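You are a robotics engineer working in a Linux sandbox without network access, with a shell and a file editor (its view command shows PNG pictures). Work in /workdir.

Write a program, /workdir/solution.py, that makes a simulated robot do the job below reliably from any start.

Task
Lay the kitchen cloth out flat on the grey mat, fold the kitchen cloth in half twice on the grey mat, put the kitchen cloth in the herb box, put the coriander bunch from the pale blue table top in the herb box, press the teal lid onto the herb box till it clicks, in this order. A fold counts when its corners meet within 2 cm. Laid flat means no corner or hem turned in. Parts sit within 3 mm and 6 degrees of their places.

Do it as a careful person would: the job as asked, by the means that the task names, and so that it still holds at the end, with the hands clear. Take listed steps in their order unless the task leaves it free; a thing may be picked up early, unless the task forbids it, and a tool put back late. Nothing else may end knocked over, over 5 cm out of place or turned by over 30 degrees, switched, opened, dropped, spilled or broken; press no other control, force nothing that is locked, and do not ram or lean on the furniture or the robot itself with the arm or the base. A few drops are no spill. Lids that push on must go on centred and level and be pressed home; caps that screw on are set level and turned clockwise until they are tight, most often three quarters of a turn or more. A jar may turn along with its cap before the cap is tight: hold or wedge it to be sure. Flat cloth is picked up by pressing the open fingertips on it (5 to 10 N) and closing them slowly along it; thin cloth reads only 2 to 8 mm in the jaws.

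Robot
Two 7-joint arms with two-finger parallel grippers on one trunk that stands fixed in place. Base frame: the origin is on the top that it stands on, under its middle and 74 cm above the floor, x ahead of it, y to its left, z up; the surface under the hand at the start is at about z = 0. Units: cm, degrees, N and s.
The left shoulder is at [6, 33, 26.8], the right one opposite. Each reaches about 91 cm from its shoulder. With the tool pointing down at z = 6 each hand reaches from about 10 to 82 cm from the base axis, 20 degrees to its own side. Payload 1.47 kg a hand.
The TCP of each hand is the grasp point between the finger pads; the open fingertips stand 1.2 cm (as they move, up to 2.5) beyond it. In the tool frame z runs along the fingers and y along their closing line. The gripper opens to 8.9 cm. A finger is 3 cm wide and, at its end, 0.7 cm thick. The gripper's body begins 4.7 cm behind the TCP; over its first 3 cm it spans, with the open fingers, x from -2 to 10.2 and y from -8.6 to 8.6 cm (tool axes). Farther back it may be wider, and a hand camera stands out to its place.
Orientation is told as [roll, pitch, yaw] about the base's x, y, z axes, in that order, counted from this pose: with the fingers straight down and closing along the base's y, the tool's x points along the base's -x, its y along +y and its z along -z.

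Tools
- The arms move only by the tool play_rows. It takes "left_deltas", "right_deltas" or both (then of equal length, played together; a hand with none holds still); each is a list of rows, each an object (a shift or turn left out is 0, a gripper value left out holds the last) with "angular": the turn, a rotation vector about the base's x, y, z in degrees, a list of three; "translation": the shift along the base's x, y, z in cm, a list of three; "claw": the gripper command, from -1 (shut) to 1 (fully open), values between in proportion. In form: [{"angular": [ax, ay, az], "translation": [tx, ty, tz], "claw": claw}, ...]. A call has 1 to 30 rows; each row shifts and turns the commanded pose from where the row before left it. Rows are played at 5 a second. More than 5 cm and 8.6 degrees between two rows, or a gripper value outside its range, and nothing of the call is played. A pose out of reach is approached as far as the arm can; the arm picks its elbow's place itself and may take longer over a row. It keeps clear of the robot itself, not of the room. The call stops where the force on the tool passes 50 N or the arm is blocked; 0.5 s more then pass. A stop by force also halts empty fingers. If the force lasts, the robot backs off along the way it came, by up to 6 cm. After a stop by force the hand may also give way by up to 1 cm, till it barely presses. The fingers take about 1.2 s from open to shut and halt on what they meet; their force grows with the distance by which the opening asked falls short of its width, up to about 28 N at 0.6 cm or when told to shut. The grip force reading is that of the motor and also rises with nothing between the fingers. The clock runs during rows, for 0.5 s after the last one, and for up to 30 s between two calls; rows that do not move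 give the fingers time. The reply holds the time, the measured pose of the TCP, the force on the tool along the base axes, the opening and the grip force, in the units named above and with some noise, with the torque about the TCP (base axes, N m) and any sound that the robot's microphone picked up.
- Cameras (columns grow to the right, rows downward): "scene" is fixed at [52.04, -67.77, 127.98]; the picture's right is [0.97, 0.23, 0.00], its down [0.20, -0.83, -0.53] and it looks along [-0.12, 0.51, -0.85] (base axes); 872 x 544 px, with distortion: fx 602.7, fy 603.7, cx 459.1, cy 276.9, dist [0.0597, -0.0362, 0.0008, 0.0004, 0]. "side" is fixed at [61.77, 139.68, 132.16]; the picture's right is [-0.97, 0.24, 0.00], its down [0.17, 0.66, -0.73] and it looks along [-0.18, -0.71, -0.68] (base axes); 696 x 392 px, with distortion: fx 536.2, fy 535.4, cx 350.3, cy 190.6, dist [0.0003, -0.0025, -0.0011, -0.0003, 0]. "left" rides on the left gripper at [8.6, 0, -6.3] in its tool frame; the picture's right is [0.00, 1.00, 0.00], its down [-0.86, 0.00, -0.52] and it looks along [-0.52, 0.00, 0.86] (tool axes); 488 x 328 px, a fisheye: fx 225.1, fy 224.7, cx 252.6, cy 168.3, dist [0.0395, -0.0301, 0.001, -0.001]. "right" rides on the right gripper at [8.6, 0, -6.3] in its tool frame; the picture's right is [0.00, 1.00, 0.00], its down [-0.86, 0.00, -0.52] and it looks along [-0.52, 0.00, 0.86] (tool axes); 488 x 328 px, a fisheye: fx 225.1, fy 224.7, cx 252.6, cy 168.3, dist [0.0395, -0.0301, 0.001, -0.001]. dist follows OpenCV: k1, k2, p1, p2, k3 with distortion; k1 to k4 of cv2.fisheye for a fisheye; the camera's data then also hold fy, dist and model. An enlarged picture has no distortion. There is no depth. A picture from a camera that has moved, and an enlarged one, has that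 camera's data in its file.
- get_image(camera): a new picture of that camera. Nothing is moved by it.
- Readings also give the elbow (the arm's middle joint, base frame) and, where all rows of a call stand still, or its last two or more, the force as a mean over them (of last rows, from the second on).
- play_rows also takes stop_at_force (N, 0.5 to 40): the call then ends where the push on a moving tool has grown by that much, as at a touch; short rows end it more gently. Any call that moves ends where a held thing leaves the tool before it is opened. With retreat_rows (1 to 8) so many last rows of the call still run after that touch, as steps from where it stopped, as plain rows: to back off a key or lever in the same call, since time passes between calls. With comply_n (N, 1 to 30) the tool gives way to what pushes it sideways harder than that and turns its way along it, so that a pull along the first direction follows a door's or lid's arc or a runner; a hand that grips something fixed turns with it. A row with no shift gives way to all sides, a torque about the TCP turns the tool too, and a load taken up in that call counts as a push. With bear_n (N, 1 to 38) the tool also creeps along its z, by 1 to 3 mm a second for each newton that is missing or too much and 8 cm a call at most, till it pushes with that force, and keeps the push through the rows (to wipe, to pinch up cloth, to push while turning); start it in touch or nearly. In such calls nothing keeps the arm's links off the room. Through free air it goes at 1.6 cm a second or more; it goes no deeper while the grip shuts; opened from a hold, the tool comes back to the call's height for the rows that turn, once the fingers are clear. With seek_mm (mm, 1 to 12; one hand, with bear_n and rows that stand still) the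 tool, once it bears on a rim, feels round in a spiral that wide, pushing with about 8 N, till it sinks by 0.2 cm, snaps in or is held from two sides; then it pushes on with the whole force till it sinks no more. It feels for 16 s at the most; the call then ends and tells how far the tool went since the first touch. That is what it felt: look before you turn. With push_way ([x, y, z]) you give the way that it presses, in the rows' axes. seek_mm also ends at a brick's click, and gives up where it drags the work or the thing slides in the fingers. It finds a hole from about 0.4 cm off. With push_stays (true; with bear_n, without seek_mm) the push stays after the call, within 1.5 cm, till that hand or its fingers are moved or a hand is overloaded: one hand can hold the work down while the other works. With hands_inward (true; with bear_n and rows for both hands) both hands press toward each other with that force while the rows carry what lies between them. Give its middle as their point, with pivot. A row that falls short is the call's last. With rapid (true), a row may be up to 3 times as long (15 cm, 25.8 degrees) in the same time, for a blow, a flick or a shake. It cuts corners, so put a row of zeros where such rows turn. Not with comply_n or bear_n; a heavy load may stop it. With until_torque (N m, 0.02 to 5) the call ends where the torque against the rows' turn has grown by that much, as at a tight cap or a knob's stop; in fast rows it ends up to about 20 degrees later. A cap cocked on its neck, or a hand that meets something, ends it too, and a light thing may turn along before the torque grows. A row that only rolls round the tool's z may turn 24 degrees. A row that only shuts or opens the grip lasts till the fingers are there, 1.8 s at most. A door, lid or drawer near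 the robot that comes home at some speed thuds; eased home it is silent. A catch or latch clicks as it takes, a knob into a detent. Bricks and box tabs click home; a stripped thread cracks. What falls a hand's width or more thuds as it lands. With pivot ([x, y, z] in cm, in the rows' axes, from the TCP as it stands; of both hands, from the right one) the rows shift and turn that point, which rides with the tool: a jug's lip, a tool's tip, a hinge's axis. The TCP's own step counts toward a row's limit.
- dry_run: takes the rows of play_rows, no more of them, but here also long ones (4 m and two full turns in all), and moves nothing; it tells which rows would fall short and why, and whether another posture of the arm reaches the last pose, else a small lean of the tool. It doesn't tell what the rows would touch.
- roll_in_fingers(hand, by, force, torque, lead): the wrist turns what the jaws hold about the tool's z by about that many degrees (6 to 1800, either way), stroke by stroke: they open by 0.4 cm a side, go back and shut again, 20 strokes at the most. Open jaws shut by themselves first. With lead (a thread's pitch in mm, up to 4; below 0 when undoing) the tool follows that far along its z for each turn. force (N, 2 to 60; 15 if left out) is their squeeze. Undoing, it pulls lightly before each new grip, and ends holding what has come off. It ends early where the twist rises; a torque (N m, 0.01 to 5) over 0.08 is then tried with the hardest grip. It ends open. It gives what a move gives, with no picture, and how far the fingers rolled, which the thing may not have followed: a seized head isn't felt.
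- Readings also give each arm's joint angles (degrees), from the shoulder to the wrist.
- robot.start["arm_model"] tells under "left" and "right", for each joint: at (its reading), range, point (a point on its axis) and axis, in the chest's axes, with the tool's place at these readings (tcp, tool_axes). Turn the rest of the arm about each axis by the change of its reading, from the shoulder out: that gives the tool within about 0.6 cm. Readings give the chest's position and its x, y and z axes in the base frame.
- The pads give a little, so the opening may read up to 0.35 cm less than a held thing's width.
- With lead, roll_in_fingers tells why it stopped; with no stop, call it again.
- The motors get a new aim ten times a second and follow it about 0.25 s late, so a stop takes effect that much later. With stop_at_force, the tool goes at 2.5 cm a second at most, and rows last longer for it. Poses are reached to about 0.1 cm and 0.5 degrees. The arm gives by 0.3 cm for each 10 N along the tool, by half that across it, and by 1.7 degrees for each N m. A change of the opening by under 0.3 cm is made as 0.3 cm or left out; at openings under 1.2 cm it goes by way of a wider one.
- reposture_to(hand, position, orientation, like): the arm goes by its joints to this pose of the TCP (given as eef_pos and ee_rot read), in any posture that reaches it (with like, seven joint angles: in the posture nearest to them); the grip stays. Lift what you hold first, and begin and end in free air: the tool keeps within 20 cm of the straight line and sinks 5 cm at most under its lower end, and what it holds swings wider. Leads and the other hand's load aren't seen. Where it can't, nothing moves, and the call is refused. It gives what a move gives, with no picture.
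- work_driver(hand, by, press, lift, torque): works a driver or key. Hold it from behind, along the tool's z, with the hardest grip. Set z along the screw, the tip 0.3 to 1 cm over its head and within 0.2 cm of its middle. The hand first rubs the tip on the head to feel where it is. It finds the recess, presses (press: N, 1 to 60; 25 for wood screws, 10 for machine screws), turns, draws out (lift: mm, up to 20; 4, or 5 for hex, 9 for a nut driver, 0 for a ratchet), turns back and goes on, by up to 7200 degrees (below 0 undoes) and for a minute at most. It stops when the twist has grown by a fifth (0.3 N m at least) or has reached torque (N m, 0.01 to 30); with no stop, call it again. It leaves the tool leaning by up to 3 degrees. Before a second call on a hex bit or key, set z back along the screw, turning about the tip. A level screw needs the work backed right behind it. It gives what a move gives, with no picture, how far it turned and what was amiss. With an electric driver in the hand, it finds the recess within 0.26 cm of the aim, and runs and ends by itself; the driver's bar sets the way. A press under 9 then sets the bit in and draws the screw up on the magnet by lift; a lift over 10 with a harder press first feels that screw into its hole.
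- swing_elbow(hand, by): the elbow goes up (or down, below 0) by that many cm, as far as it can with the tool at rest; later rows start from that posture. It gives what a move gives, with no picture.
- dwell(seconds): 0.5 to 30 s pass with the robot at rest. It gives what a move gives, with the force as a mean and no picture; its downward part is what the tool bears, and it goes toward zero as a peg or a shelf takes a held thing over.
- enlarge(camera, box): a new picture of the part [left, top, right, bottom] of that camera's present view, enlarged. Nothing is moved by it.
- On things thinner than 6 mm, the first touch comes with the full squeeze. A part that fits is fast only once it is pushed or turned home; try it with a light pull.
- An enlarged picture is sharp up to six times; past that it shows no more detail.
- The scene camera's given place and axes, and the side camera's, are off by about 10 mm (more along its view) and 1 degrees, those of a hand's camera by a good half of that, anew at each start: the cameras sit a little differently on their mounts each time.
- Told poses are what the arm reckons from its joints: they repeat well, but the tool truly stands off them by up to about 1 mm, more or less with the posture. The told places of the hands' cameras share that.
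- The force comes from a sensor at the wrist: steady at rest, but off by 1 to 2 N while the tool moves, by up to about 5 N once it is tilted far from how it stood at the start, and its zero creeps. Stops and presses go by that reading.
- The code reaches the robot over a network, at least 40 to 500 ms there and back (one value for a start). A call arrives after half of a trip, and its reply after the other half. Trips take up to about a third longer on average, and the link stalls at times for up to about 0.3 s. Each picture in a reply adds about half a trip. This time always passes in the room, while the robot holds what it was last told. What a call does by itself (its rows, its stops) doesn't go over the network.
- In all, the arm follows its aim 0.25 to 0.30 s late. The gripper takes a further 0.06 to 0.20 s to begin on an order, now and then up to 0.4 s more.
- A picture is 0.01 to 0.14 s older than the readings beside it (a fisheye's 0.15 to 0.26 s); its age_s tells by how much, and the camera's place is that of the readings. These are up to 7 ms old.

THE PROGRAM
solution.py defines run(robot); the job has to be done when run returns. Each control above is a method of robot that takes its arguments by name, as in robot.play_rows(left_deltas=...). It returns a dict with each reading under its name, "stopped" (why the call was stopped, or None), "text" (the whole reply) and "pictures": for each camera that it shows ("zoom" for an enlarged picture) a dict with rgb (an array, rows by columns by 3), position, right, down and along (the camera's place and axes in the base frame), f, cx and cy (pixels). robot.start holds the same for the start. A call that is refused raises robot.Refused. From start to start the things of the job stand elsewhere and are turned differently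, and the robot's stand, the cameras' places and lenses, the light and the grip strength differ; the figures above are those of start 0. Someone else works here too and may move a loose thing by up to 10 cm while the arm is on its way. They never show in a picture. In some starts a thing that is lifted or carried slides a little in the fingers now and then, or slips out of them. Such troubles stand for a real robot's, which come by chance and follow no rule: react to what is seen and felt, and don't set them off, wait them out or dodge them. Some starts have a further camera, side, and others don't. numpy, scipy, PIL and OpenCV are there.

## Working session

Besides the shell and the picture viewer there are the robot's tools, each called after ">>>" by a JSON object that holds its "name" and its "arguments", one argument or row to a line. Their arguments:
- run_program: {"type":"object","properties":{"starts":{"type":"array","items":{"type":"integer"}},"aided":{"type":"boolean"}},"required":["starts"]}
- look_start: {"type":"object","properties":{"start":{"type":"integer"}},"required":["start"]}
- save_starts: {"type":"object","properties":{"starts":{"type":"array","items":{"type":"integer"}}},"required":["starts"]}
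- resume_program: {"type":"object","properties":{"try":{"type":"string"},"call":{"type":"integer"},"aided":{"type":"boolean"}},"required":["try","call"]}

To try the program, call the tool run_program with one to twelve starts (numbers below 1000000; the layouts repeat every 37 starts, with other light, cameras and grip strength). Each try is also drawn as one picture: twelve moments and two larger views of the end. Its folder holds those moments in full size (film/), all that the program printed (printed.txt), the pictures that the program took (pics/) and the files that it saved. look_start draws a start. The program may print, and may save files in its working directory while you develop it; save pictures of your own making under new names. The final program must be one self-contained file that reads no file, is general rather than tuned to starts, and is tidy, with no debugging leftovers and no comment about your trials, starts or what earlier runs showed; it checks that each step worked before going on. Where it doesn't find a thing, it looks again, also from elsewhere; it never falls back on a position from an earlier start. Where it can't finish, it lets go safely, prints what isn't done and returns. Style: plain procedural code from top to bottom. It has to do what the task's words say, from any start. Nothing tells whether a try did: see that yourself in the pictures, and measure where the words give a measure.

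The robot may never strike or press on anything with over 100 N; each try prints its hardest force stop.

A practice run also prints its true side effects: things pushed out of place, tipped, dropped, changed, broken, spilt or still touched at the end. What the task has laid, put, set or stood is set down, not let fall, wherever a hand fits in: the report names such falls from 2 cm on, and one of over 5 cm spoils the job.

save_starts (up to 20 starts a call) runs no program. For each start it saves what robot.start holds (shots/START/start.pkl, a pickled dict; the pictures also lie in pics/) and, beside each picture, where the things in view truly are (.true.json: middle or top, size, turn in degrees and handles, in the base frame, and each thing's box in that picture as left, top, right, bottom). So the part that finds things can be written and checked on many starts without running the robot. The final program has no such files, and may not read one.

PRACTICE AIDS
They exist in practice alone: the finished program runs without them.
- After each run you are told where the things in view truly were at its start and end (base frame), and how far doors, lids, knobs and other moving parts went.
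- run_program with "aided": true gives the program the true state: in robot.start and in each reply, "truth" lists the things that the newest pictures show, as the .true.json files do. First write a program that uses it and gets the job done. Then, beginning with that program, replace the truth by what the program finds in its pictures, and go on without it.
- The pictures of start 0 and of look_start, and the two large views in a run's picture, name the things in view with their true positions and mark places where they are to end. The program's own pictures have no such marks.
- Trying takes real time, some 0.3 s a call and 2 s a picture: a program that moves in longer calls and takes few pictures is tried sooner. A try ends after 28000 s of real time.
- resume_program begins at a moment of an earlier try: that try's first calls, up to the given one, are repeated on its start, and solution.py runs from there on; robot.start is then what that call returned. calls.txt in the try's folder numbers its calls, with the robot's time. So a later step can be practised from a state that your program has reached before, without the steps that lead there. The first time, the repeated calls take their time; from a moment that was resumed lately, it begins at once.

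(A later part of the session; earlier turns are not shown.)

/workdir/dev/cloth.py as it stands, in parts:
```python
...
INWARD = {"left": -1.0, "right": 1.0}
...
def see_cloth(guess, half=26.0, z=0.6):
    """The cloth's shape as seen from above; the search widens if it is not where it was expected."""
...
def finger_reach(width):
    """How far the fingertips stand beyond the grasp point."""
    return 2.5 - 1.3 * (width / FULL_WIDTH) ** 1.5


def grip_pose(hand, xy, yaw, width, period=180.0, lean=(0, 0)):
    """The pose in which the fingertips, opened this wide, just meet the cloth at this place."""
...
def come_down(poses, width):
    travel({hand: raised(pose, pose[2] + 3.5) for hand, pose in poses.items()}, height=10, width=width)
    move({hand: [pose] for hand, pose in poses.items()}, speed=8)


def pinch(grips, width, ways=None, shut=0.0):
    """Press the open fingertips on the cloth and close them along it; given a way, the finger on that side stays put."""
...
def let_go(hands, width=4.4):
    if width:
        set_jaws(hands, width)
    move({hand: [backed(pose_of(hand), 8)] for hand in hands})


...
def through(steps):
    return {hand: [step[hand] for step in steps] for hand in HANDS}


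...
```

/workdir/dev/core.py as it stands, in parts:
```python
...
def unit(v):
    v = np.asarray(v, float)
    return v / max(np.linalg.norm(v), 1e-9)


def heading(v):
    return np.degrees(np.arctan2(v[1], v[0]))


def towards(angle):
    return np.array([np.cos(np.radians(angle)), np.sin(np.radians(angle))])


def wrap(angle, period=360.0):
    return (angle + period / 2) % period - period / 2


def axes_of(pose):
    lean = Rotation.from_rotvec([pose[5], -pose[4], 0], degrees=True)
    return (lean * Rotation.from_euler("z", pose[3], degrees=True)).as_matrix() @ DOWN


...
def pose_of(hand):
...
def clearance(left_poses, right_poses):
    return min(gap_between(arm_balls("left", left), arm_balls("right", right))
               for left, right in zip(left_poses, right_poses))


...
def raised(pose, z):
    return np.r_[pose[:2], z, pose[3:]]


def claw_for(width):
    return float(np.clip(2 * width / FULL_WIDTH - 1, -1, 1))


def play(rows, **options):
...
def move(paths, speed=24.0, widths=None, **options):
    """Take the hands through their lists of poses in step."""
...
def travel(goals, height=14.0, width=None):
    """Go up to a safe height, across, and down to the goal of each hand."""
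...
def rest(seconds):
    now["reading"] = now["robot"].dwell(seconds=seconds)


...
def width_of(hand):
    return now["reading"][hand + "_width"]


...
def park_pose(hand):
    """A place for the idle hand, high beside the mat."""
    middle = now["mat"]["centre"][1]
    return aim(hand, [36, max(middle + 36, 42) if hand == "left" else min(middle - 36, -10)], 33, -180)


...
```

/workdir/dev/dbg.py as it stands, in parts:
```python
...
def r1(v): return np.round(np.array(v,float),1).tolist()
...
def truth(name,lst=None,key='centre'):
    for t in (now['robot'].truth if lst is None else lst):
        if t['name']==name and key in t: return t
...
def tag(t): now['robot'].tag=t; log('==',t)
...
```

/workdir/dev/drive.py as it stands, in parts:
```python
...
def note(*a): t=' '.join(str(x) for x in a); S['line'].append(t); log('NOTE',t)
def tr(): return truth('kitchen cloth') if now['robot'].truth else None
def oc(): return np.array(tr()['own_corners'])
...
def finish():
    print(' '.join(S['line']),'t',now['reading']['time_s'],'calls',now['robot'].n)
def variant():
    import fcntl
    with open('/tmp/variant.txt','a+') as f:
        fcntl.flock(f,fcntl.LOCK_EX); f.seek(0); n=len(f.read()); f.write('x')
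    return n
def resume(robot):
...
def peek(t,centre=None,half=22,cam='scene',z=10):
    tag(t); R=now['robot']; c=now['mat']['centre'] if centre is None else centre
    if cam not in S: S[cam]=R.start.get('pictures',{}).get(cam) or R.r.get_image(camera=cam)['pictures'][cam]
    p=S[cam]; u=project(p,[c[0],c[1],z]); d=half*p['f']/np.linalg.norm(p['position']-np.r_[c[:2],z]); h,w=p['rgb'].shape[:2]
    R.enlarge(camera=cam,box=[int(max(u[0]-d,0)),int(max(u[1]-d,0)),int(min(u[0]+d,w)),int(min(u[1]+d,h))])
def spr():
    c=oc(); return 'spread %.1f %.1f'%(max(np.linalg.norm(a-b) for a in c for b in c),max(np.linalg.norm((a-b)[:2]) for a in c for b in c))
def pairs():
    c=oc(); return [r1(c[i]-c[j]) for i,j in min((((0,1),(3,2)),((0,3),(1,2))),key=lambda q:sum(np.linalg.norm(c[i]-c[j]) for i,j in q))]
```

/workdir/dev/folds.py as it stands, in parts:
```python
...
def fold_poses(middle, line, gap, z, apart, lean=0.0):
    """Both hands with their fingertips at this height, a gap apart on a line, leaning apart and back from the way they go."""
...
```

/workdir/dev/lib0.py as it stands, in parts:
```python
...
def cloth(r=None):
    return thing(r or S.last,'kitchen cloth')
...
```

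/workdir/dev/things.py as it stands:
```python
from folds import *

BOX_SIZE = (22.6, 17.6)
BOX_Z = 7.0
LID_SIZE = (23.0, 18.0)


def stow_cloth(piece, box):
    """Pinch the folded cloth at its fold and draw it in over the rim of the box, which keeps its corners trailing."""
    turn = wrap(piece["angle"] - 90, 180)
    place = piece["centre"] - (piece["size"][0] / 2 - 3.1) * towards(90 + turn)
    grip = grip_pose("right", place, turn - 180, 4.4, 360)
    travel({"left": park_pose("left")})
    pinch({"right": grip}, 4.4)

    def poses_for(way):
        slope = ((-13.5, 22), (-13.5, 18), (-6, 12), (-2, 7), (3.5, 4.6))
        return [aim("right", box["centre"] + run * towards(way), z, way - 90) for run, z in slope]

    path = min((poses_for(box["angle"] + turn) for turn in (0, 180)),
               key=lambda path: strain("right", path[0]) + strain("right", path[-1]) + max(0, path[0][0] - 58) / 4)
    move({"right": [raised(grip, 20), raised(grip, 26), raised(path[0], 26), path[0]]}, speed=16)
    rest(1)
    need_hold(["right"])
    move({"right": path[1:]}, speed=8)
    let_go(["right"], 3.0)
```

```bash
cd /workdir; python dev/show.py 100+102 w 4 400; cat runs/100_start5/log.txt | tail -40; cat shots/0/pics/*scene*.true.json | head -120
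```

```text
NOTE p 0.44 1.18
8 dwell w43 t353.2 seconds=1
     cloth [[32.2, 21.0, 0.4], [31.1, 0.9, 0.4], [31.3, 0.2, 1.1], [32.1, 19.9, 0.6]] 0.4 top3.4
NOTE [0.44, 1.18] [27.8, 22.7]
== w
9 enlarge w49 scene w
10 play_rows w57 t357.4 
     l n6 [46.1, 10.4, 10.9] [0, -16, -180] F[-1.0, 0.2, -1.1] w0.41 q[-28, 32, 62, 113, -22, 66, 45] e50.19
     r n6 [32.1, 10.0, 10.9] [0, 15, -180] F[0.3, -0.1, -0.1] w1.15 q[12, 19, 52, 124, -42, 44, 93] e53.4
     cloth [[31.7, 16.2, 0.4], [32.9, 3.4, 0.4], [33.1, 2.5, 0.7], [31.6, 14.6, 0.6]] 0.24 top11.2
NOTE [0.41, 1.15] [28.1, 21.9]
11 play_rows w70 t361.6 
     l n16 [22.3, 16.8, 17.5] [-4, -10, -90] F[-0.1, -0.7, -0.8] w0.41 q[-22, -76, 44, 163, 52, 94, 81] e37.8
     r n16 [22.1, 2.9, 17.6] [0, 15, -90] F[0.7, 0.2, -0.2] w1.04 q[37, -22, 27, 149, 26, 39, -45] e55.77
     cloth [[22.4, 9.6, 0.4], [22.5, 9.7, 0.4], [23.8, 3.3, 3.7], [21.4, 2.3, 5.5]] 0.1 top17.7
12 dwell w73 t363.5 seconds=1
     cloth [[22.4, 9.6, 0.4], [22.5, 9.7, 0.4], [23.6, 3.3, 3.7], [21.6, 2.3, 5.6]] 0.1 top17.7
NOTE [0.41, 1.04] [28.1, 19.6]
NOTE [[0.3, 6.7, -17.2], [0.4, 6.8, -17.2], [1.5, 0.4, -13.9], [-0.5, -0.6, -12.0]]
13 play_rows w82 t366.6 
     l n11 [46.7, 16.9, 3.2] [-36, -14, -86] F[-2.8, 0.2, -1.2] w0.44 q[-124, -54, 122, 100, 54, 96, 67] e41.68
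     r n11 [46.9, 3.0, 3.2] [-36, 14, -94] F[0.5, -0.4, 0.4] w0.3 q[18, 48, 15, 85, 20, 73, -69] e42.69
     cloth [[30.4, 8.6, 0.4], [32.3, 9.6, 0.7], [33.9, 3.5, 0.5], [36.8, 1.9, 0.5]] 0.28 top3.7
14 play_rows w85 t368.1 
     l n1 [46.8, 17.0, 3.3] [-36, -14, -85] F[-3.1, 0.6, 0.0] w1.81 q[-124, -54, 122, 100, 54, 96, 67] e41.68
     r n1 [46.8, 3.0, 3.2] [-36, 14, -94] F[-0.4, -0.3, 1.4] w1.78 q[18, 48, 15, 84, 20, 74, -69] e42.6
     cloth [[30.4, 8.6, 0.4], [32.3, 9.6, 0.8], [34.0, 3.5, 0.5], [36.7, 1.9, 0.4]] 0.29 top3.4
15 play_rows w87 t369.5 
     l n2 [51.3, 19.0, 9.6] [-36, -14, -86] F[-2.2, 0.2, -1.8] w1.85 q[-131, -54, 120, 88, 51, 106, 70] e42.0
     r n2 [51.4, 1.1, 9.5] [-36, 14, -94] F[0.7, 0.0, -0.3] w1.78 q[16, 49, 15, 72, 18, 86, -67] e42.19
     cloth [[30.4, 8.6, 0.4], [32.3, 9.6, 0.8], [34.0, 3.5, 0.5], [36.7, 1.9, 0.4]] 0.31 top3.1
== w
16 play_rows w89 t374.3 
     l n19 [29.7, 7.9, 29.6] [0, 15, -180] F[1.2, -0.6, -0.1] w8.88 q[-15, -59, 47, 137, 35, 77, 15] e44.81
     r n19 [36.0, -28.0, 32.9] [0, 0, 180] F[0.6, -0.4, -0.1] w8.88 q[4, -34, 4, 131, 2, 83, 7] e53.99
     cloth [[30.4, 8.6, 0.4], [32.3, 9.6, 0.8], [34.0, 3.5, 0.5], [36.7, 1.9, 0.4]] 0.31 top3.1
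17 enlarge w91 left w
SEEN 2 area 257 [16.9, 16.0] gaps [0.4, 4.6, 0.8, 0.2] diag [22.0, 24.5] [40.2, 10.7] 73.6 (0.31, 3.1, [[30.4, 8.6, 0.4], [32.3, 9.6, 0.8], [34.0, 3.5, 0.5], [36.7, 1.9, 0.4]])
NOTE [0.31]
NOTE spread 9.2 9.2 [[-2.9, 2.7, -0.1], [-1.0, 3.7, 0.3], [0.7, -2.4, -0.0], [3.4, -4.0, -0.1]] [16.9, 16.0] 3.1
{"time_s": 0.0, "things": [{"name": "kitchen cloth", "centre": [22.4, 43.4, 2.2], "corners": [[11.0, 45.9, 0.1], [18.7, 34.4, 0.1], [28.3, 35.7, 0.5], [26.7, 52.4, 1.1]], "top_z": 6.4, "own_corners": [[18.7, 34.4, 0.1], [26.0, 35.6, 0.1], [20.3, 49.4, 0.1], [11.0, 45.9, 0.1]], "lies_open": 0.24, "box": [409, 147, 472, 176]}, {"name": "grey mat", "top": [36.4, 8.0, 0.3], "size": [39.0, 35.0], "yaw": -90.0}, {"name": "herb box", "top": [46.2, -27.1, 0.4], "size": [22.0, 17.0], "yaw": -82.0}, {"name": "coriander bunch", "centre": [10.9, -16.0, 1.7], "size": [16.4, 4.7, 3.4], "yaw": -116.0, "tilt": 0, "foot_top_z": [0.0, 3.4], "box": [298, 321, 361, 386]}, {"name": "herb box", "centre": [46.2, -27.1, 3.5], "size": [22.6, 17.6, 7.0], "yaw": -82.0, "tilt": 0, "foot_top_z": [0.0, 7.0], "box": [425, 370, 518, 492]}, {"name": "herb box lid", "centre": [55.4, 43.7, 1.8], "size": [23.0, 18.0, 3.6], "yaw": 127.0, "tilt": 0, "foot_top_z": [0.0, 3.6], "box": [516, 155, 611, 233]}, {"name": "rack post", "centre": [40.4, -45.0, 10.1], "size": [1.5, 1.5, 19.0], "yaw": -90.0, "tilt": 0, "foot_top_z": [0.6, 19.6], "box": [417, 489, 428, 516]}, {"name": "rack post", "centre": [34.4, -45.0, 10.1], "size": [1.5, 1.5, 19.0], "yaw": -90.0, "tilt": 0, "foot_top_z": [0.6, 19.6], "box": [384, 481, 399, 509]}, {"name": "rack post", "centre": [28.4, -45.0, 10.1], "size": [1.5, 1.5, 19.0], "yaw": -90.0, "tilt": 0, "foot_top_z": [0.6, 19.6], "box": [351, 473, 370, 501]}]}
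```

View /tmp/m.png

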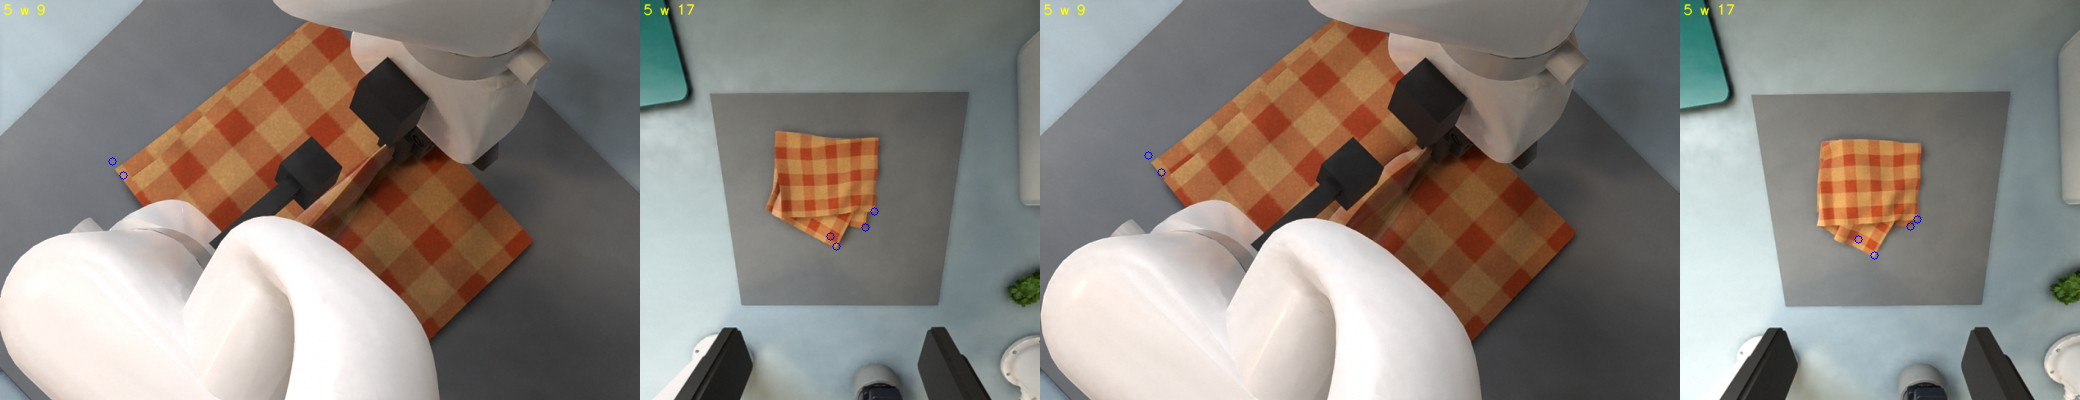

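```bash
cd /workdir; rm -f /tmp/variant.txt; cat > solution.py <<'E'
import sys; sys.path.insert(0,'/workdir/dev')
from drive import *
def gen_pinch(hand,g,W,shift,force,n=6):
    come_down({hand:g-np.r_[shift,0,0,0,0]},W)
    play({hand:[STILL]*2},bear_n=force)
    play({hand:[{"claw":claw_for(s),"translation":[*shift/n,0.001]} for s in np.linspace(W,0,n+1)[1:]]+[STILL]},bear_n=force)
def run(robot):
    m=resume(robot); v=variant()
    c=np.array([[32.2,23.7],[31.1,-1.9]])
    R=now['robot']; T=R.truth and truth('kitchen cloth')
    if not T: R.get_image(camera='scene'); T=truth('kitchen cloth')
    c0=oc(); a=(c0[0,:2]+c0[3,:2])/2; b=(c0[1,:2]+c0[2,:2])/2; u=unit(a-b); n=np.array([u[1],-u[0]]); mid=(a+b)/2
    if v==0: note(c0.tolist())
    kind,W,F,tilt=[('mid',8.9,10,0),('mid',6.0,20,0),('mid',6.0,5,0),('end',5,10,0),('end',5,10,6),('end',7.5,10,4)][v]; note(kind,W,F,tilt)
    travel({'left':park_pose('left')})
    if kind=='mid':
        g=grip_pose('right',mid+1.8*n,heading(n)-180,W,360); sh=np.zeros(2)
    else:
        g=grip_pose('right',b+1.8*n+(W-1.2)*u,heading(n)-180,W,360,tilt*u); sh=u*W/2
    gen_pinch('right',g,W,sh,F); note('w',width_of('right')); R.get_image(camera='right'); note(r1(oc()-c0))
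    p=pose_of('right'); move({'right':[raised(p,26)]},speed=12); rest(1); peek('w',p[:2],18,z=12); note('w',width_of('right'),r1(oc()-pose_of('right')[:3])); finish()
E
```

```text
(no output)
```

>>> {"name": "resume_program", "arguments": {
  "try": "099_start5",
  "call": 133,
  "aided": true
}}

```text
start 5: the program ran to its end; ended at 358 s after 13 calls; force stops 0; side effects: hb cloth is still touched; picture: runs/103_start5/film.png
truly, at the start (base frame, cm): kitchen cloth middle [21.6, 44.0, 1.8], its own corners [[18.4, 34.1, 0.3], [28.0, 36.6, 0.1], [23.1, 52.3, 0.2], [15.6, 43.4, 0.3]], 26% lying open; grey mat top [36.4, 8.0, 0.3], turned -90.0 degrees; herb box top [50.5, -28.6, 0.4], turned -165.0 degrees; coriander bunch middle [24.8, -31.5, 1.7], turned -65.0 degrees; herb box middle [50.5, -28.6, 3.5], turned -165.0 degrees; herb box lid middle [60.4, 42.6, 1.8], turned 97.0 degrees; rack post middle [40.4, -45.0, 10.1], turned -90.0 degrees; rack post middle [34.4, -45.0, 10.1], turned -90.0 degrees; rack post middle [28.4, -45.0, 10.1], turned -90.0 degrees
truly, at the end (base frame, cm): kitchen cloth middle [35.9, 8.7, 18.0], its own corners [[30.1, 10.0, 13.5], [31.3, 9.8, 13.5], [30.4, 8.5, 13.9], [30.2, 10.5, 15.5]], 12% lying open; grey mat top [36.4, 8.0, 0.3], turned -90.0 degrees; herb box top [50.5, -28.6, 0.4], turned -165.0 degrees; coriander bunch middle [24.8, -31.5, 1.7], turned -65.0 degrees; herb box middle [50.5, -28.6, 3.5], turned -165.0 degrees; herb box lid middle [60.4, 42.6, 1.8], turned 97.0 degrees
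[[31.4, 23.4, 0.4], [31.4, -2.4, 0.4], [31.4, -3.2, 0.9], [31.5, 22.6, 0.6]] mid 8.9 10 0 w 0.81 [[-1.5, -4.1, 0.0], [-1.8, 4.6, 0.0], [-2.2, 5.1, 0.2], [-1.0, -4.3, 0.3]] w 0.52 [[-3.2, 0.0, -12.0], [-2.0, -0.3, -12.0], [-2.9, -1.6, -11.6], [-3.1, 0.4, -10.0]] t 356.9 calls 10
```

>>> {"name": "resume_program", "arguments": {
  "try": "099_start5",
  "call": 133,
  "aided": true
}}

```text
start 5: the program ran to its end; ended at 357 s after 13 calls; force stops 0; side effects: hb cloth is still touched; picture: runs/104_start5/film.png
truly, at the start (base frame, cm): kitchen cloth middle [21.6, 44.0, 1.8], its own corners [[18.4, 34.1, 0.3], [28.0, 36.6, 0.1], [23.1, 52.3, 0.2], [15.6, 43.4, 0.3]], 26% lying open; grey mat top [36.4, 8.0, 0.3], turned -90.0 degrees; herb box top [50.5, -28.6, 0.4], turned -165.0 degrees; coriander bunch middle [24.8, -31.5, 1.7], turned -65.0 degrees; herb box middle [50.5, -28.6, 3.5], turned -165.0 degrees; herb box lid middle [60.4, 42.6, 1.8], turned 97.0 degrees; rack post middle [40.4, -45.0, 10.1], turned -90.0 degrees; rack post middle [34.4, -45.0, 10.1], turned -90.0 degrees; rack post middle [28.4, -45.0, 10.1], turned -90.0 degrees
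truly, at the end (base frame, cm): kitchen cloth middle [34.8, 10.0, 10.1], its own corners [[30.2, 21.2, 0.4], [30.2, 0.1, 0.4], [30.6, 11.4, 11.4], [31.7, 11.2, 12.6]], 22% lying open; grey mat top [36.4, 8.0, 0.3], turned -90.0 degrees; herb box top [50.5, -28.6, 0.4], turned -165.0 degrees; coriander bunch middle [24.8, -31.5, 1.7], turned -65.0 degrees; herb box middle [50.5, -28.6, 3.5], turned -165.0 degrees; herb box lid middle [60.4, 42.6, 1.8], turned 97.0 degrees
mid 6.0 20 0 w 1.26 [[-0.9, -1.9, 0.0], [-1.3, 3.2, 0.0], [-1.6, 3.5, 0.1], [-0.8, -2.4, 0.0]] w 1.18 [[-2.9, 11.1, -24.4], [-2.9, -10.0, -24.4], [-2.5, 1.2, -13.4], [-1.5, 1.0, -12.2]] t 356.0 calls 10
```

>>> {"name": "resume_program", "arguments": {
  "try": "099_start5",
  "call": 133,
  "aided": true
}}

```text
start 5: the program ran to its end; ended at 357 s after 13 calls; force stops 0; side effects: hb cloth is still touched; picture: runs/105_start5/film.png
truly, at the start (base frame, cm): kitchen cloth middle [21.6, 44.0, 1.8], its own corners [[18.4, 34.1, 0.3], [28.0, 36.6, 0.1], [23.1, 52.3, 0.2], [15.6, 43.4, 0.3]], 26% lying open; grey mat top [36.4, 8.0, 0.3], turned -90.0 degrees; herb box top [50.5, -28.6, 0.4], turned -165.0 degrees; coriander bunch middle [24.8, -31.5, 1.7], turned -65.0 degrees; herb box middle [50.5, -28.6, 3.5], turned -165.0 degrees; herb box lid middle [60.4, 42.6, 1.8], turned 97.0 degrees; rack post middle [40.4, -45.0, 10.1], turned -90.0 degrees; rack post middle [34.4, -45.0, 10.1], turned -90.0 degrees; rack post middle [28.4, -45.0, 10.1], turned -90.0 degrees
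truly, at the end (base frame, cm): kitchen cloth middle [34.6, 10.1, 10.7], its own corners [[30.2, 21.4, 0.4], [30.2, 0.0, 0.4], [30.7, 11.3, 12.1], [31.6, 11.2, 13.4]], 21% lying open; grey mat top [36.4, 8.0, 0.3], turned -90.0 degrees; herb box top [50.5, -28.6, 0.4], turned -165.0 degrees; coriander bunch middle [24.8, -31.5, 1.7], turned -65.0 degrees; herb box middle [50.5, -28.6, 3.5], turned -165.0 degrees; herb box lid middle [60.4, 42.6, 1.8], turned 97.0 degrees
mid 6.0 5 0 w 1.26 [[-1.1, -1.9, 0.0], [-1.4, 2.6, 0.0], [-1.7, 3.0, 0.0], [-1.1, -2.7, 0.0]] w 1.26 [[-2.9, 11.2, -25.2], [-2.9, -10.2, -25.2], [-2.4, 0.8, -13.5], [-1.6, 0.8, -12.2]] t 355.9 calls 10
```

>>> {"name": "resume_program", "arguments": {
  "try": "099_start5",
  "call": 133,
  "aided": true
}}

```text
start 5: the program ran to its end; ended at 355 s after 13 calls; force stops 0; side effects: hb cloth is still touched; picture: runs/106_start5/film.png
truly, at the start (base frame, cm): kitchen cloth middle [21.6, 44.0, 1.8], its own corners [[18.4, 34.1, 0.3], [28.0, 36.6, 0.1], [23.1, 52.3, 0.2], [15.6, 43.4, 0.3]], 26% lying open; grey mat top [36.4, 8.0, 0.3], turned -90.0 degrees; herb box top [50.5, -28.6, 0.4], turned -165.0 degrees; coriander bunch middle [24.8, -31.5, 1.7], turned -65.0 degrees; herb box middle [50.5, -28.6, 3.5], turned -165.0 degrees; herb box lid middle [60.4, 42.6, 1.8], turned 97.0 degrees; rack post middle [40.4, -45.0, 10.1], turned -90.0 degrees; rack post middle [34.4, -45.0, 10.1], turned -90.0 degrees; rack post middle [28.4, -45.0, 10.1], turned -90.0 degrees
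truly, at the end (base frame, cm): kitchen cloth middle [35.7, 7.5, 6.6], its own corners [[32.2, 23.3, 0.4], [30.8, -1.5, 0.4], [31.9, 0.8, 24.9], [29.2, 3.2, 0.4]], 28% lying open; grey mat top [36.4, 8.0, 0.3], turned -90.0 degrees; herb box top [50.5, -28.6, 0.4], turned -165.0 degrees; coriander bunch middle [24.8, -31.5, 1.7], turned -65.0 degrees; herb box middle [50.5, -28.6, 3.5], turned -165.0 degrees; herb box lid middle [60.4, 42.6, 1.8], turned 97.0 degrees
end 5 10 0 w 1.04 [[0.0, -0.1, 0.0], [0.9, 3.0, 0.0], [0.7, 4.1, 1.4], [-0.1, -0.2, 0.0]] w 1.04 [[-0.9, 22.2, -25.1], [-2.3, -2.6, -25.1], [-1.2, -0.3, -0.6], [-3.9, 2.1, -25.1]] t 354.2 calls 10
```

>>> {"name": "resume_program", "arguments": {
  "try": "099_start5",
  "call": 133,
  "aided": true
}}

```text
start 5: the program ran to its end; ended at 354 s after 13 calls; force stops 0; side effects: hb cloth is still touched; picture: runs/107_start5/film.png
truly, at the start (base frame, cm): kitchen cloth middle [21.6, 44.0, 1.8], its own corners [[18.4, 34.1, 0.3], [28.0, 36.6, 0.1], [23.1, 52.3, 0.2], [15.6, 43.4, 0.3]], 26% lying open; grey mat top [36.4, 8.0, 0.3], turned -90.0 degrees; herb box top [50.5, -28.6, 0.4], turned -165.0 degrees; coriander bunch middle [24.8, -31.5, 1.7], turned -65.0 degrees; herb box middle [50.5, -28.6, 3.5], turned -165.0 degrees; herb box lid middle [60.4, 42.6, 1.8], turned 97.0 degrees; rack post middle [40.4, -45.0, 10.1], turned -90.0 degrees; rack post middle [34.4, -45.0, 10.1], turned -90.0 degrees; rack post middle [28.4, -45.0, 10.1], turned -90.0 degrees
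truly, at the end (base frame, cm): kitchen cloth middle [35.5, 5.6, 7.6], its own corners [[33.3, 21.0, 0.4], [28.0, -3.3, 0.4], [31.3, 1.0, 24.0], [29.8, 1.3, 1.3]], 28% lying open; grey mat top [36.4, 8.0, 0.3], turned -90.0 degrees; herb box top [50.5, -28.6, 0.4], turned -165.0 degrees; coriander bunch middle [24.8, -31.5, 1.7], turned -65.0 degrees; herb box middle [50.5, -28.6, 3.5], turned -165.0 degrees; herb box lid middle [60.4, 42.6, 1.8], turned 97.0 degrees
end 5 10 6 w 0.33 [[0.1, 0.0, 0.0], [0.2, 2.9, -0.1], [0.0, 4.3, 0.4], [0.0, 0.0, 0.0]] w 0.33 [[0.1, 20.2, -25.2], [-5.1, -4.1, -25.2], [-1.8, 0.2, -1.6], [-3.3, 0.5, -24.3]] t 353.0 calls 10
```

>>> {"name": "resume_program", "arguments": {
  "try": "099_start5",
  "call": 133,
  "aided": true
}}

```text
start 5: the program ran to its end; ended at 355 s after 13 calls; force stops 0; side effects: hb cloth is still touched; picture: runs/108_start5/film.png
truly, at the start (base frame, cm): kitchen cloth middle [21.6, 44.0, 1.8], its own corners [[18.4, 34.1, 0.3], [28.0, 36.6, 0.1], [23.1, 52.3, 0.2], [15.6, 43.4, 0.3]], 26% lying open; grey mat top [36.4, 8.0, 0.3], turned -90.0 degrees; herb box top [50.5, -28.6, 0.4], turned -165.0 degrees; coriander bunch middle [24.8, -31.5, 1.7], turned -65.0 degrees; herb box middle [50.5, -28.6, 3.5], turned -165.0 degrees; herb box lid middle [60.4, 42.6, 1.8], turned 97.0 degrees; rack post middle [40.4, -45.0, 10.1], turned -90.0 degrees; rack post middle [34.4, -45.0, 10.1], turned -90.0 degrees; rack post middle [28.4, -45.0, 10.1], turned -90.0 degrees
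truly, at the end (base frame, cm): kitchen cloth middle [35.8, 3.5, 13.5], its own corners [[26.3, 4.8, 2.5], [31.8, 3.4, 23.1], [31.4, 3.0, 23.4], [27.5, 5.4, 4.5]], 10% lying open; grey mat top [36.4, 8.0, 0.3], turned -90.0 degrees; herb box top [50.5, -28.6, 0.4], turned -165.0 degrees; coriander bunch middle [24.8, -31.5, 1.7], turned -65.0 degrees; herb box middle [50.5, -28.6, 3.5], turned -165.0 degrees; herb box lid middle [60.4, 42.6, 1.8], turned 97.0 degrees
end 7.5 10 4 w 1.07 [[0.0, 0.0, 0.0], [0.5, 6.0, 0.2], [0.1, 6.6, -0.1], [-0.1, -0.1, 0.0]] w 0.96 [[-6.9, 1.6, -23.0], [-1.4, 0.1, -2.4], [-1.8, -0.3, -2.1], [-5.7, 2.1, -21.0]] t 353.7 calls 10
```

```bash
cd /workdir; python dev/show.py 103+104+105+106+107+108 w 6 320
```

```text
(no output)
```

View /tmp/m.png

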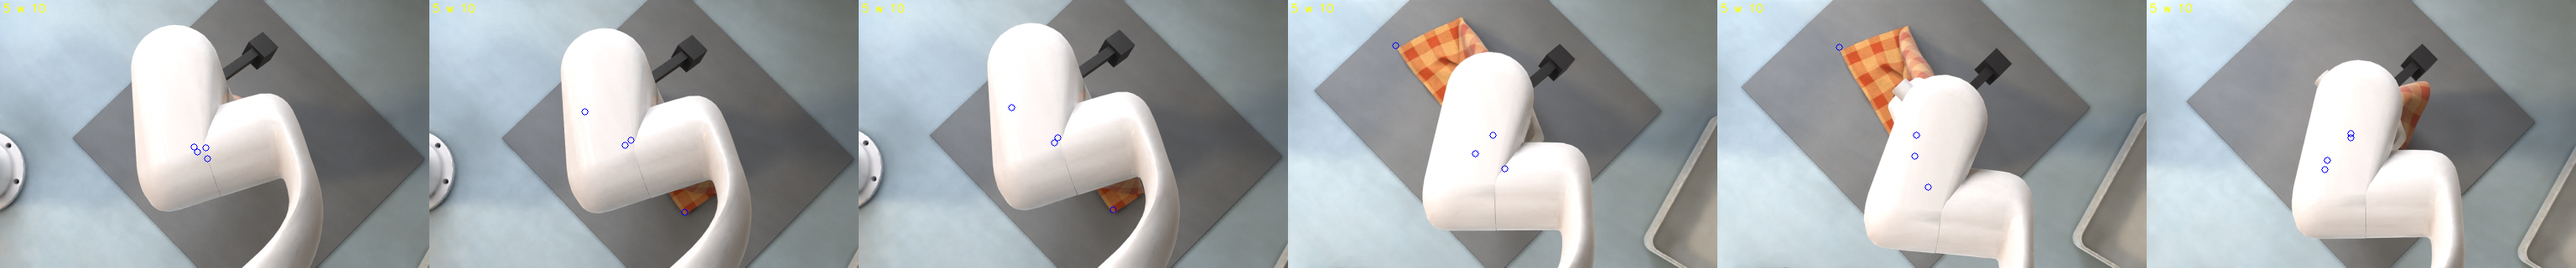

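```bash
cd /workdir; rm -f /tmp/variant.txt; cat > solution.py <<'E'
import sys; sys.path.insert(0,'/workdir/dev')
from drive import *
def run(robot):
    m=resume(robot); v=variant(); W,inset,endlean=[(8.9,1.6,50),(7.7,1.6,50),(8.9,2.5,60)][v%3]; note(W,inset,endlean)
    box=cloth.see_cloth(m)['box']; line=wrap(box['angle']-90,180); L=box['size'][1]; half=box['size'][0]/2
    centre=box['centre']; gap=L-2*inset; hang=half-W/2
    start=np.array([m[0]-4.5-0.75*half,m[1]+2])
    for apart in range(0,24,3):
        g={h:grip_pose(h,centre-INWARD[h]*gap/2*towards(line),line-180,W,360,INWARD[h]*apart*towards(line)) for h in HANDS}
        lift=[fold_poses(centre+s*(start-centre),line+s*(90-line),gap-.5,hang+r,apart) for s,r in((0,-2),(.1,5),(.4,6),(.7,6),(1,4))]
        down=[fold_poses(start+[run,0],90,gap-.5,z,apart,lean) for run,z,lean in((1,hang+2,0),(9,hang,10),(half+5,4.2,30),(half+9,1.5,endlean))]
        if clearance(*through([g,*lift,*down]).values())>.5: break
    note('apart',apart)
    cloth.pinch(g,W); w=lambda:note([width_of(h) for h in HANDS]); w()
    move(through(lift),speed=10); rest(1); w(); note(r1(oc()-pose_of('right')[:3])); peek('w',start,14,z=8,cam='side')
    move(through(down),speed=14); note(spr()); peek('w',m,14,z=2,cam='side'); let_go(HANDS,2.0); tag('w'); sh=cloth.see_cloth(m,16); note(spr(),r1(oc()-oc().mean(0)),r1(sh['box']['size']),tr()['top_z']); finish()
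E
ls shots/5/pics
```

```text
000_left.json
000_left.png
000_left.true.json
000_right.json
000_right.png
000_right.true.json
000_scene.json
000_scene.png
000_scene.true.json
000_side.json
000_side.png
000_side.true.json
```

>>> {"name": "resume_program", "arguments": {
  "try": "099_start5",
  "call": 133,
  "aided": true
}}

```text
start 5: the program crashed; ended at 373 s after 18 calls; force stops 0; side effects: none; picture: runs/109_start5/film.png
truly, at the start (base frame, cm): kitchen cloth middle [21.6, 44.0, 1.8], its own corners [[18.4, 34.1, 0.3], [28.0, 36.6, 0.1], [23.1, 52.3, 0.2], [15.6, 43.4, 0.3]], 26% lying open; grey mat top [36.4, 8.0, 0.3], turned -90.0 degrees; herb box top [50.5, -28.6, 0.4], turned -165.0 degrees; coriander bunch middle [24.8, -31.5, 1.7], turned -65.0 degrees; herb box middle [50.5, -28.6, 3.5], turned -165.0 degrees; herb box lid middle [60.4, 42.6, 1.8], turned 97.0 degrees; rack post middle [40.4, -45.0, 10.1], turned -90.0 degrees; rack post middle [34.4, -45.0, 10.1], turned -90.0 degrees; rack post middle [28.4, -45.0, 10.1], turned -90.0 degrees
truly, at the end (base frame, cm): kitchen cloth middle [40.8, 9.6, 0.8], its own corners [[34.3, 1.7, 1.2], [34.9, 2.1, 0.9], [35.4, 1.7, 0.4], [36.0, 1.5, 1.1]], 27% lying open; grey mat top [36.4, 8.0, 0.3], turned -90.0 degrees; herb box top [50.5, -28.6, 0.4], turned -165.0 degrees; coriander bunch middle [24.8, -31.5, 1.7], turned -65.0 degrees; herb box middle [50.5, -28.6, 3.5], turned -165.0 degrees; herb box lid middle [60.4, 42.6, 1.8], turned 97.0 degrees
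Traceback (most recent call last):
  File "solution.py", line 16, in run
    move(through(down),speed=14); note(spr()); peek('w',m,14,z=2,cam='side'); let_go(HANDS,2.0); tag('w'); sh=cloth.see_cloth(m,16); note(spr(),r1(oc()-oc().mean(0)),r1(sh['box']['size']),tr()['top_z']); finish()
                                                                              ~~~~~~^^^^^^^^^^^
  File "/workdir/dev/cloth.py", line 201, in let_go
    move({hand: [backed(pose_of(hand), 8)] for hand in hands})
    ~~~~^^^^^^^^^^^^^^^^^^^^^^^^^^^^^^^^^^^^^^^^^^^^^^^^^^^^^^
  File "/workdir/dev/core.py", line 156, in move
    raise Trouble(stopped)
core.Trouble: stopped in row 2 (right hand): the arm was blocked (hand on something outside); the commanded pose is now the measured one
```

```bash
cd /workdir; python dev/show.py 109 w 6 520; tail -32 runs/109_start5/log.txt
```

```text
     r n7 [32.3, 10.5, 3.2] [-1, 15, -180] F[0.4, 2.5, 10.0] w0.78 q[19, 31, 44, 123, -58, 40, 105] e50.0
     cloth [[31.9, 20.2, 0.4], [31.3, 1.6, 0.4], [31.2, 1.2, 0.9], [31.8, 19.0, 0.6]] 0.37 top4.0
HANG [[-7.5, 10.0, -2.8], [-8.1, -8.6, -2.8], [-8.2, -9.0, -2.3], [-7.6, 8.8, -2.6]]
NOTE p 0.63 0.78
NOTE [0.63, 0.78]
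9 play_rows w94 t362.9 
     l n19 [22.2, 16.9, 14.5] [-8, -8, -89] F[-0.5, -1.1, -0.9] w0.41 q[-122, 50, 155, 168, -9, 59, 136] e49.31
     r n19 [22.1, 2.6, 14.4] [1, 15, -90] F[0.6, 1.0, -0.1] w0.44 q[37, -18, 28, 152, 27, 32, -46] e56.09
     cloth [[21.2, 1.7, 1.8], [24.1, 2.3, 2.3], [24.9, 1.9, 2.7], [21.2, 1.3, 3.9]] 0.08 top15.2
10 dwell w100 t364.8 seconds=1
     cloth [[20.9, 1.7, 1.9], [23.7, 2.2, 2.3], [24.6, 1.9, 2.6], [20.9, 1.3, 3.9]] 0.08 top15.2
NOTE [0.41, 0.44]
NOTE [[-1.2, -0.9, -12.5], [1.6, -0.4, -12.1], [2.5, -0.7, -11.8], [-1.2, -1.3, -10.5]]
== w
11 enlarge w106 side w
12 play_rows w121 t369.1 
     l n11 [46.1, 16.9, 2.9] [-51, -13, -84] F[-3.2, 0.5, -1.8] w0.41 q[-140, -57, 137, 86, 46, 107, 74] e39.41
     r n11 [46.1, 2.9, 3.1] [-51, 13, -96] F[0.4, -0.7, 0.8] w0.41 q[19, 61, 14, 66, 23, 93, -68] e36.7
     cloth [[34.3, 1.7, 1.1], [34.9, 2.1, 0.8], [35.4, 1.7, 0.4], [36.1, 1.5, 1.1]] 0.25 top3.8
NOTE spread 1.8 1.8
== w
13 enlarge w124 side w
14 play_rows w129 t371.2 
     l n1 [46.1, 16.9, 3.0] [-51, -13, -84] F[-3.7, 0.1, 0.2] w2.0 q[-140, -58, 137, 85, 46, 107, 75] e39.29
     r n1 [46.1, 3.0, 3.1] [-51, 13, -96] F[0.5, -0.1, 2.2] w2.0 q[19, 61, 14, 66, 23, 93, -67] e36.7
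     cloth [[34.2, 1.7, 1.1], [34.9, 2.1, 0.8], [35.4, 1.7, 0.4], [36.0, 1.5, 1.1]] 0.25 top3.6
15 play_rows w133 t373.2 
     l n2 [52.1, 18.8, 8.0] [-51, -13, -84] F[-3.2, 0.4, -1.9] w2.0 q[-150, -62, 139, 64, 45, 118, 80] e37.2
     r n2 [52.0, 1.1, 8.0] [-51, 13, -96] F[0.4, -0.7, 0.1] w2.0 q[18, 74, 14, 34, 21, 112, -62] e30.0
     STOP stopped in row 2 (right hand): the arm was blocked (hand on something outside); the commanded pose is now the measured one
     the right wrist leant on something, up to 59 N | hardest press of base, trunk or arm so far: 66 N | stops so far: 1 | stopped in row 2 (right hand): the arm was blocked (hand on something outside); the commanded pose is now the measured one
     cloth [[34.3, 1.7, 1.2], [34.9, 2.1, 0.9], [35.4, 1.7, 0.4], [36.0, 1.5, 1.1]] 0.27 top2.3
```

View /tmp/m.png

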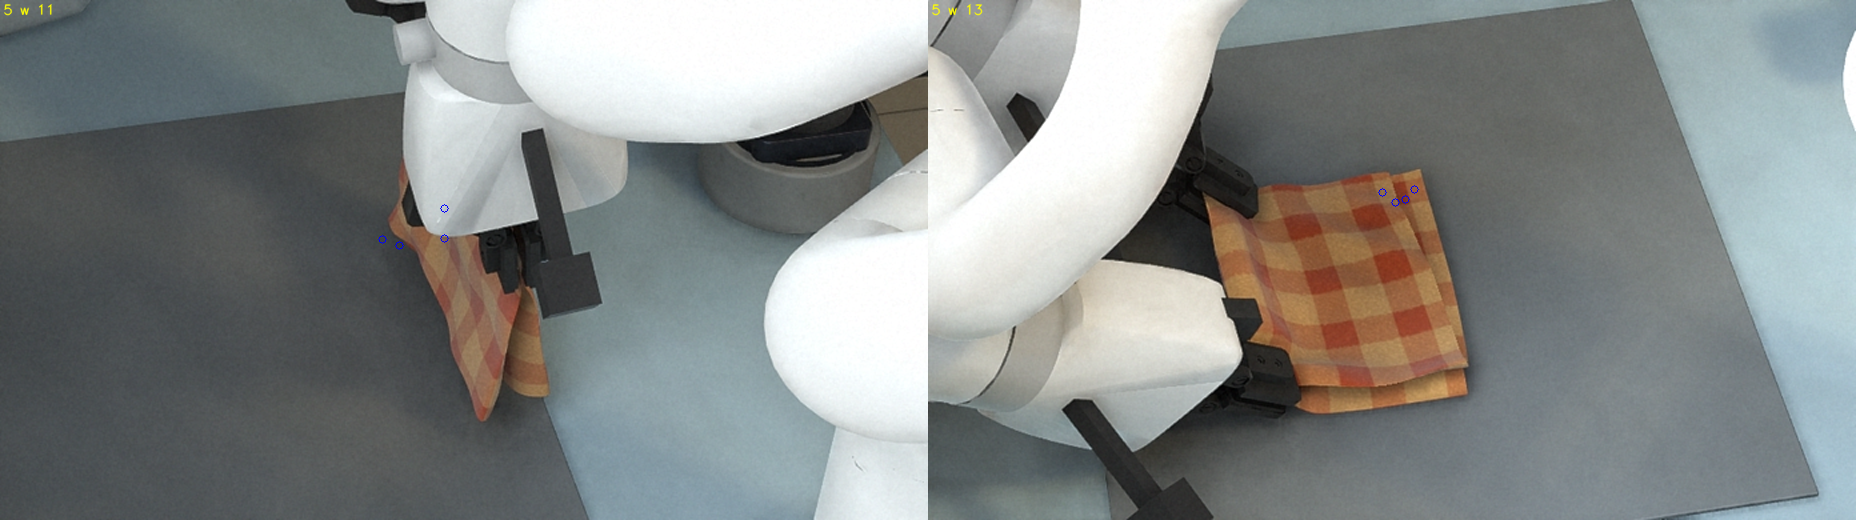

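View /workdir/runs/109_start5/film.png

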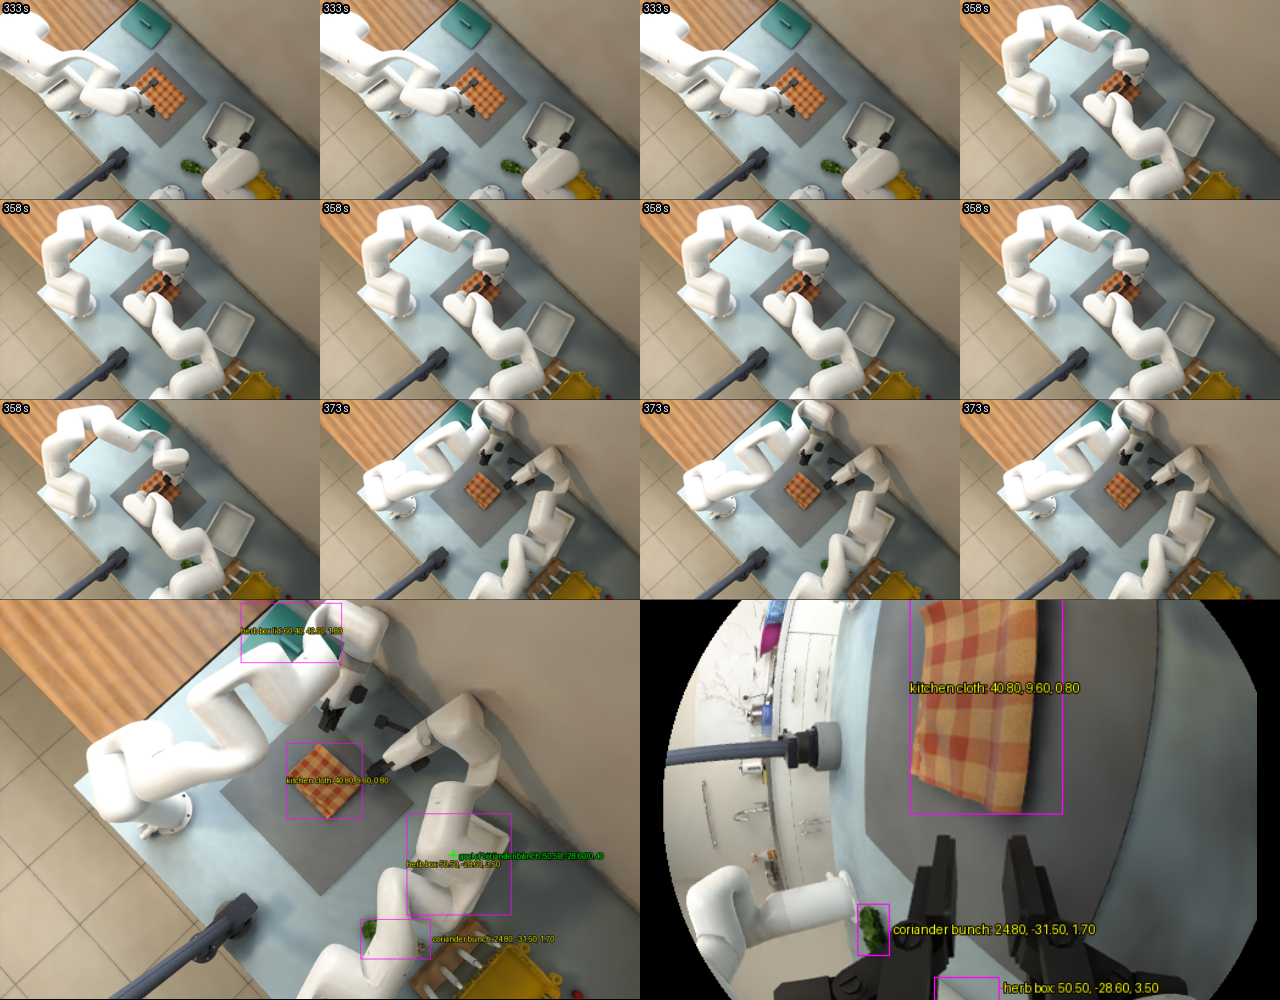

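```bash
cd /workdir; rm -f /tmp/variant.txt; cat > solution.py <<'E'
import sys; sys.path.insert(0,'/workdir/dev')
from drive import *
def tip_pose(xy,z,yaw,lean):
    p=aim('left',xy,z+2.5,yaw,lean); p[:3]=np.r_[xy,z]-finger_reach(0)*axes_of(p)[:,2]; return p
def run(robot):
    m=resume(robot); v=variant(); W,off,endlean=[(8.9,0,45),(8.9,0,45),(8.9,0,45),(8.9,-1.5,30)][v%4]; note(W,off,endlean)
    box=cloth.see_cloth(m)['box']; a=90+wrap(box['angle']-90,180); half=box['size'][0]/2; hang=half-W/2; note(pairs(),r1(box['size']))
    u=towards(a); c=box['centre']+off*towards(a-90)
    g=grip_pose('left',c,a-270,W,360)
    cloth.pinch({'left':g},W); w=lambda:note(width_of('left')); w()
    s=m-[0,4.5+.75*half]; y=np.array([0,1.])
    move({'left':[tip_pose(c,hang+5,g[3],(0,0)),tip_pose(s,hang+6,-180,(0,0))]},speed=10); rest(1); w(); note(r1(oc()-pose_of('left')[:3])); peek('w',s,14,z=8,cam='scene')
    move({'left':[tip_pose(s+run*y,z,-180,-lean*y) for run,z,lean in((1,hang+3,0),(9,hang,10),(half+5,4.2,30),(half+9,1.5,endlean))]},speed=14)
    note(spr()); let_go(['left'],2.0); tag('w'); sh=cloth.see_cloth(m,16); note(spr(),r1(oc()-oc().mean(0)),r1(sh['box']['size']),tr()['top_z']); finish()
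E
```

```text
(no output)
```

>>> {"name": "resume_program", "arguments": {
  "try": "099_start5",
  "call": 133,
  "aided": true
}}

```text
start 5: the program ran to its end; ended at 364 s after 18 calls; force stops 0; side effects: none; picture: runs/110_start5/film.png
truly, at the start (base frame, cm): kitchen cloth middle [21.6, 44.0, 1.8], its own corners [[18.4, 34.1, 0.3], [28.0, 36.6, 0.1], [23.1, 52.3, 0.2], [15.6, 43.4, 0.3]], 26% lying open; grey mat top [36.4, 8.0, 0.3], turned -90.0 degrees; herb box top [50.5, -28.6, 0.4], turned -165.0 degrees; coriander bunch middle [24.8, -31.5, 1.7], turned -65.0 degrees; herb box middle [50.5, -28.6, 3.5], turned -165.0 degrees; herb box lid middle [60.4, 42.6, 1.8], turned 97.0 degrees; rack post middle [40.4, -45.0, 10.1], turned -90.0 degrees; rack post middle [34.4, -45.0, 10.1], turned -90.0 degrees; rack post middle [28.4, -45.0, 10.1], turned -90.0 degrees
truly, at the end (base frame, cm): kitchen cloth middle [36.4, 12.9, 1.3], its own corners [[30.5, 8.3, 0.4], [29.8, 7.6, 0.4], [28.1, 7.3, 1.1], [32.8, 13.2, 0.4]], 24% lying open; grey mat top [36.4, 8.0, 0.3], turned -90.0 degrees; herb box top [50.5, -28.6, 0.4], turned -165.0 degrees; coriander bunch middle [24.8, -31.5, 1.7], turned -65.0 degrees; herb box middle [50.5, -28.6, 3.5], turned -165.0 degrees; herb box lid middle [60.4, 42.6, 1.8], turned 97.0 degrees; rack post middle [34.4, -45.0, 10.1], turned -90.0 degrees; rack post middle [40.4, -45.0, 10.1], turned -90.0 degrees; rack post middle [28.4, -45.0, 10.1], turned -90.0 degrees; rack post middle [22.4, -45.0, 10.1], turned -90.0 degrees; post holder middle [31.4, -45.0, 1.8], turned -90.0 degrees; yellow basket middle [33.4, -59.5, 3.1], turned 0.0 degrees
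8.9 0 45 [0.53] [[-0.1, 0.8, -0.2], [0.0, 0.8, -0.5]] [26.1, 16.4] p 1.18 1.18 0.63 [[-4.6, 4.6, -12.3], [-6.9, 1.4, -12.5], [-7.4, 0.6, -12.3], [-3.0, 6.7, -9.4]] spread 7.4 7.3 [0.24] spread 7.6 7.5 [[0.2, -0.8, -0.2], [-0.5, -1.5, -0.2], [-2.2, -1.8, 0.5], [2.5, 4.1, -0.2]] [15.0, 13.5] 4.0 t 363.2 calls 15
```

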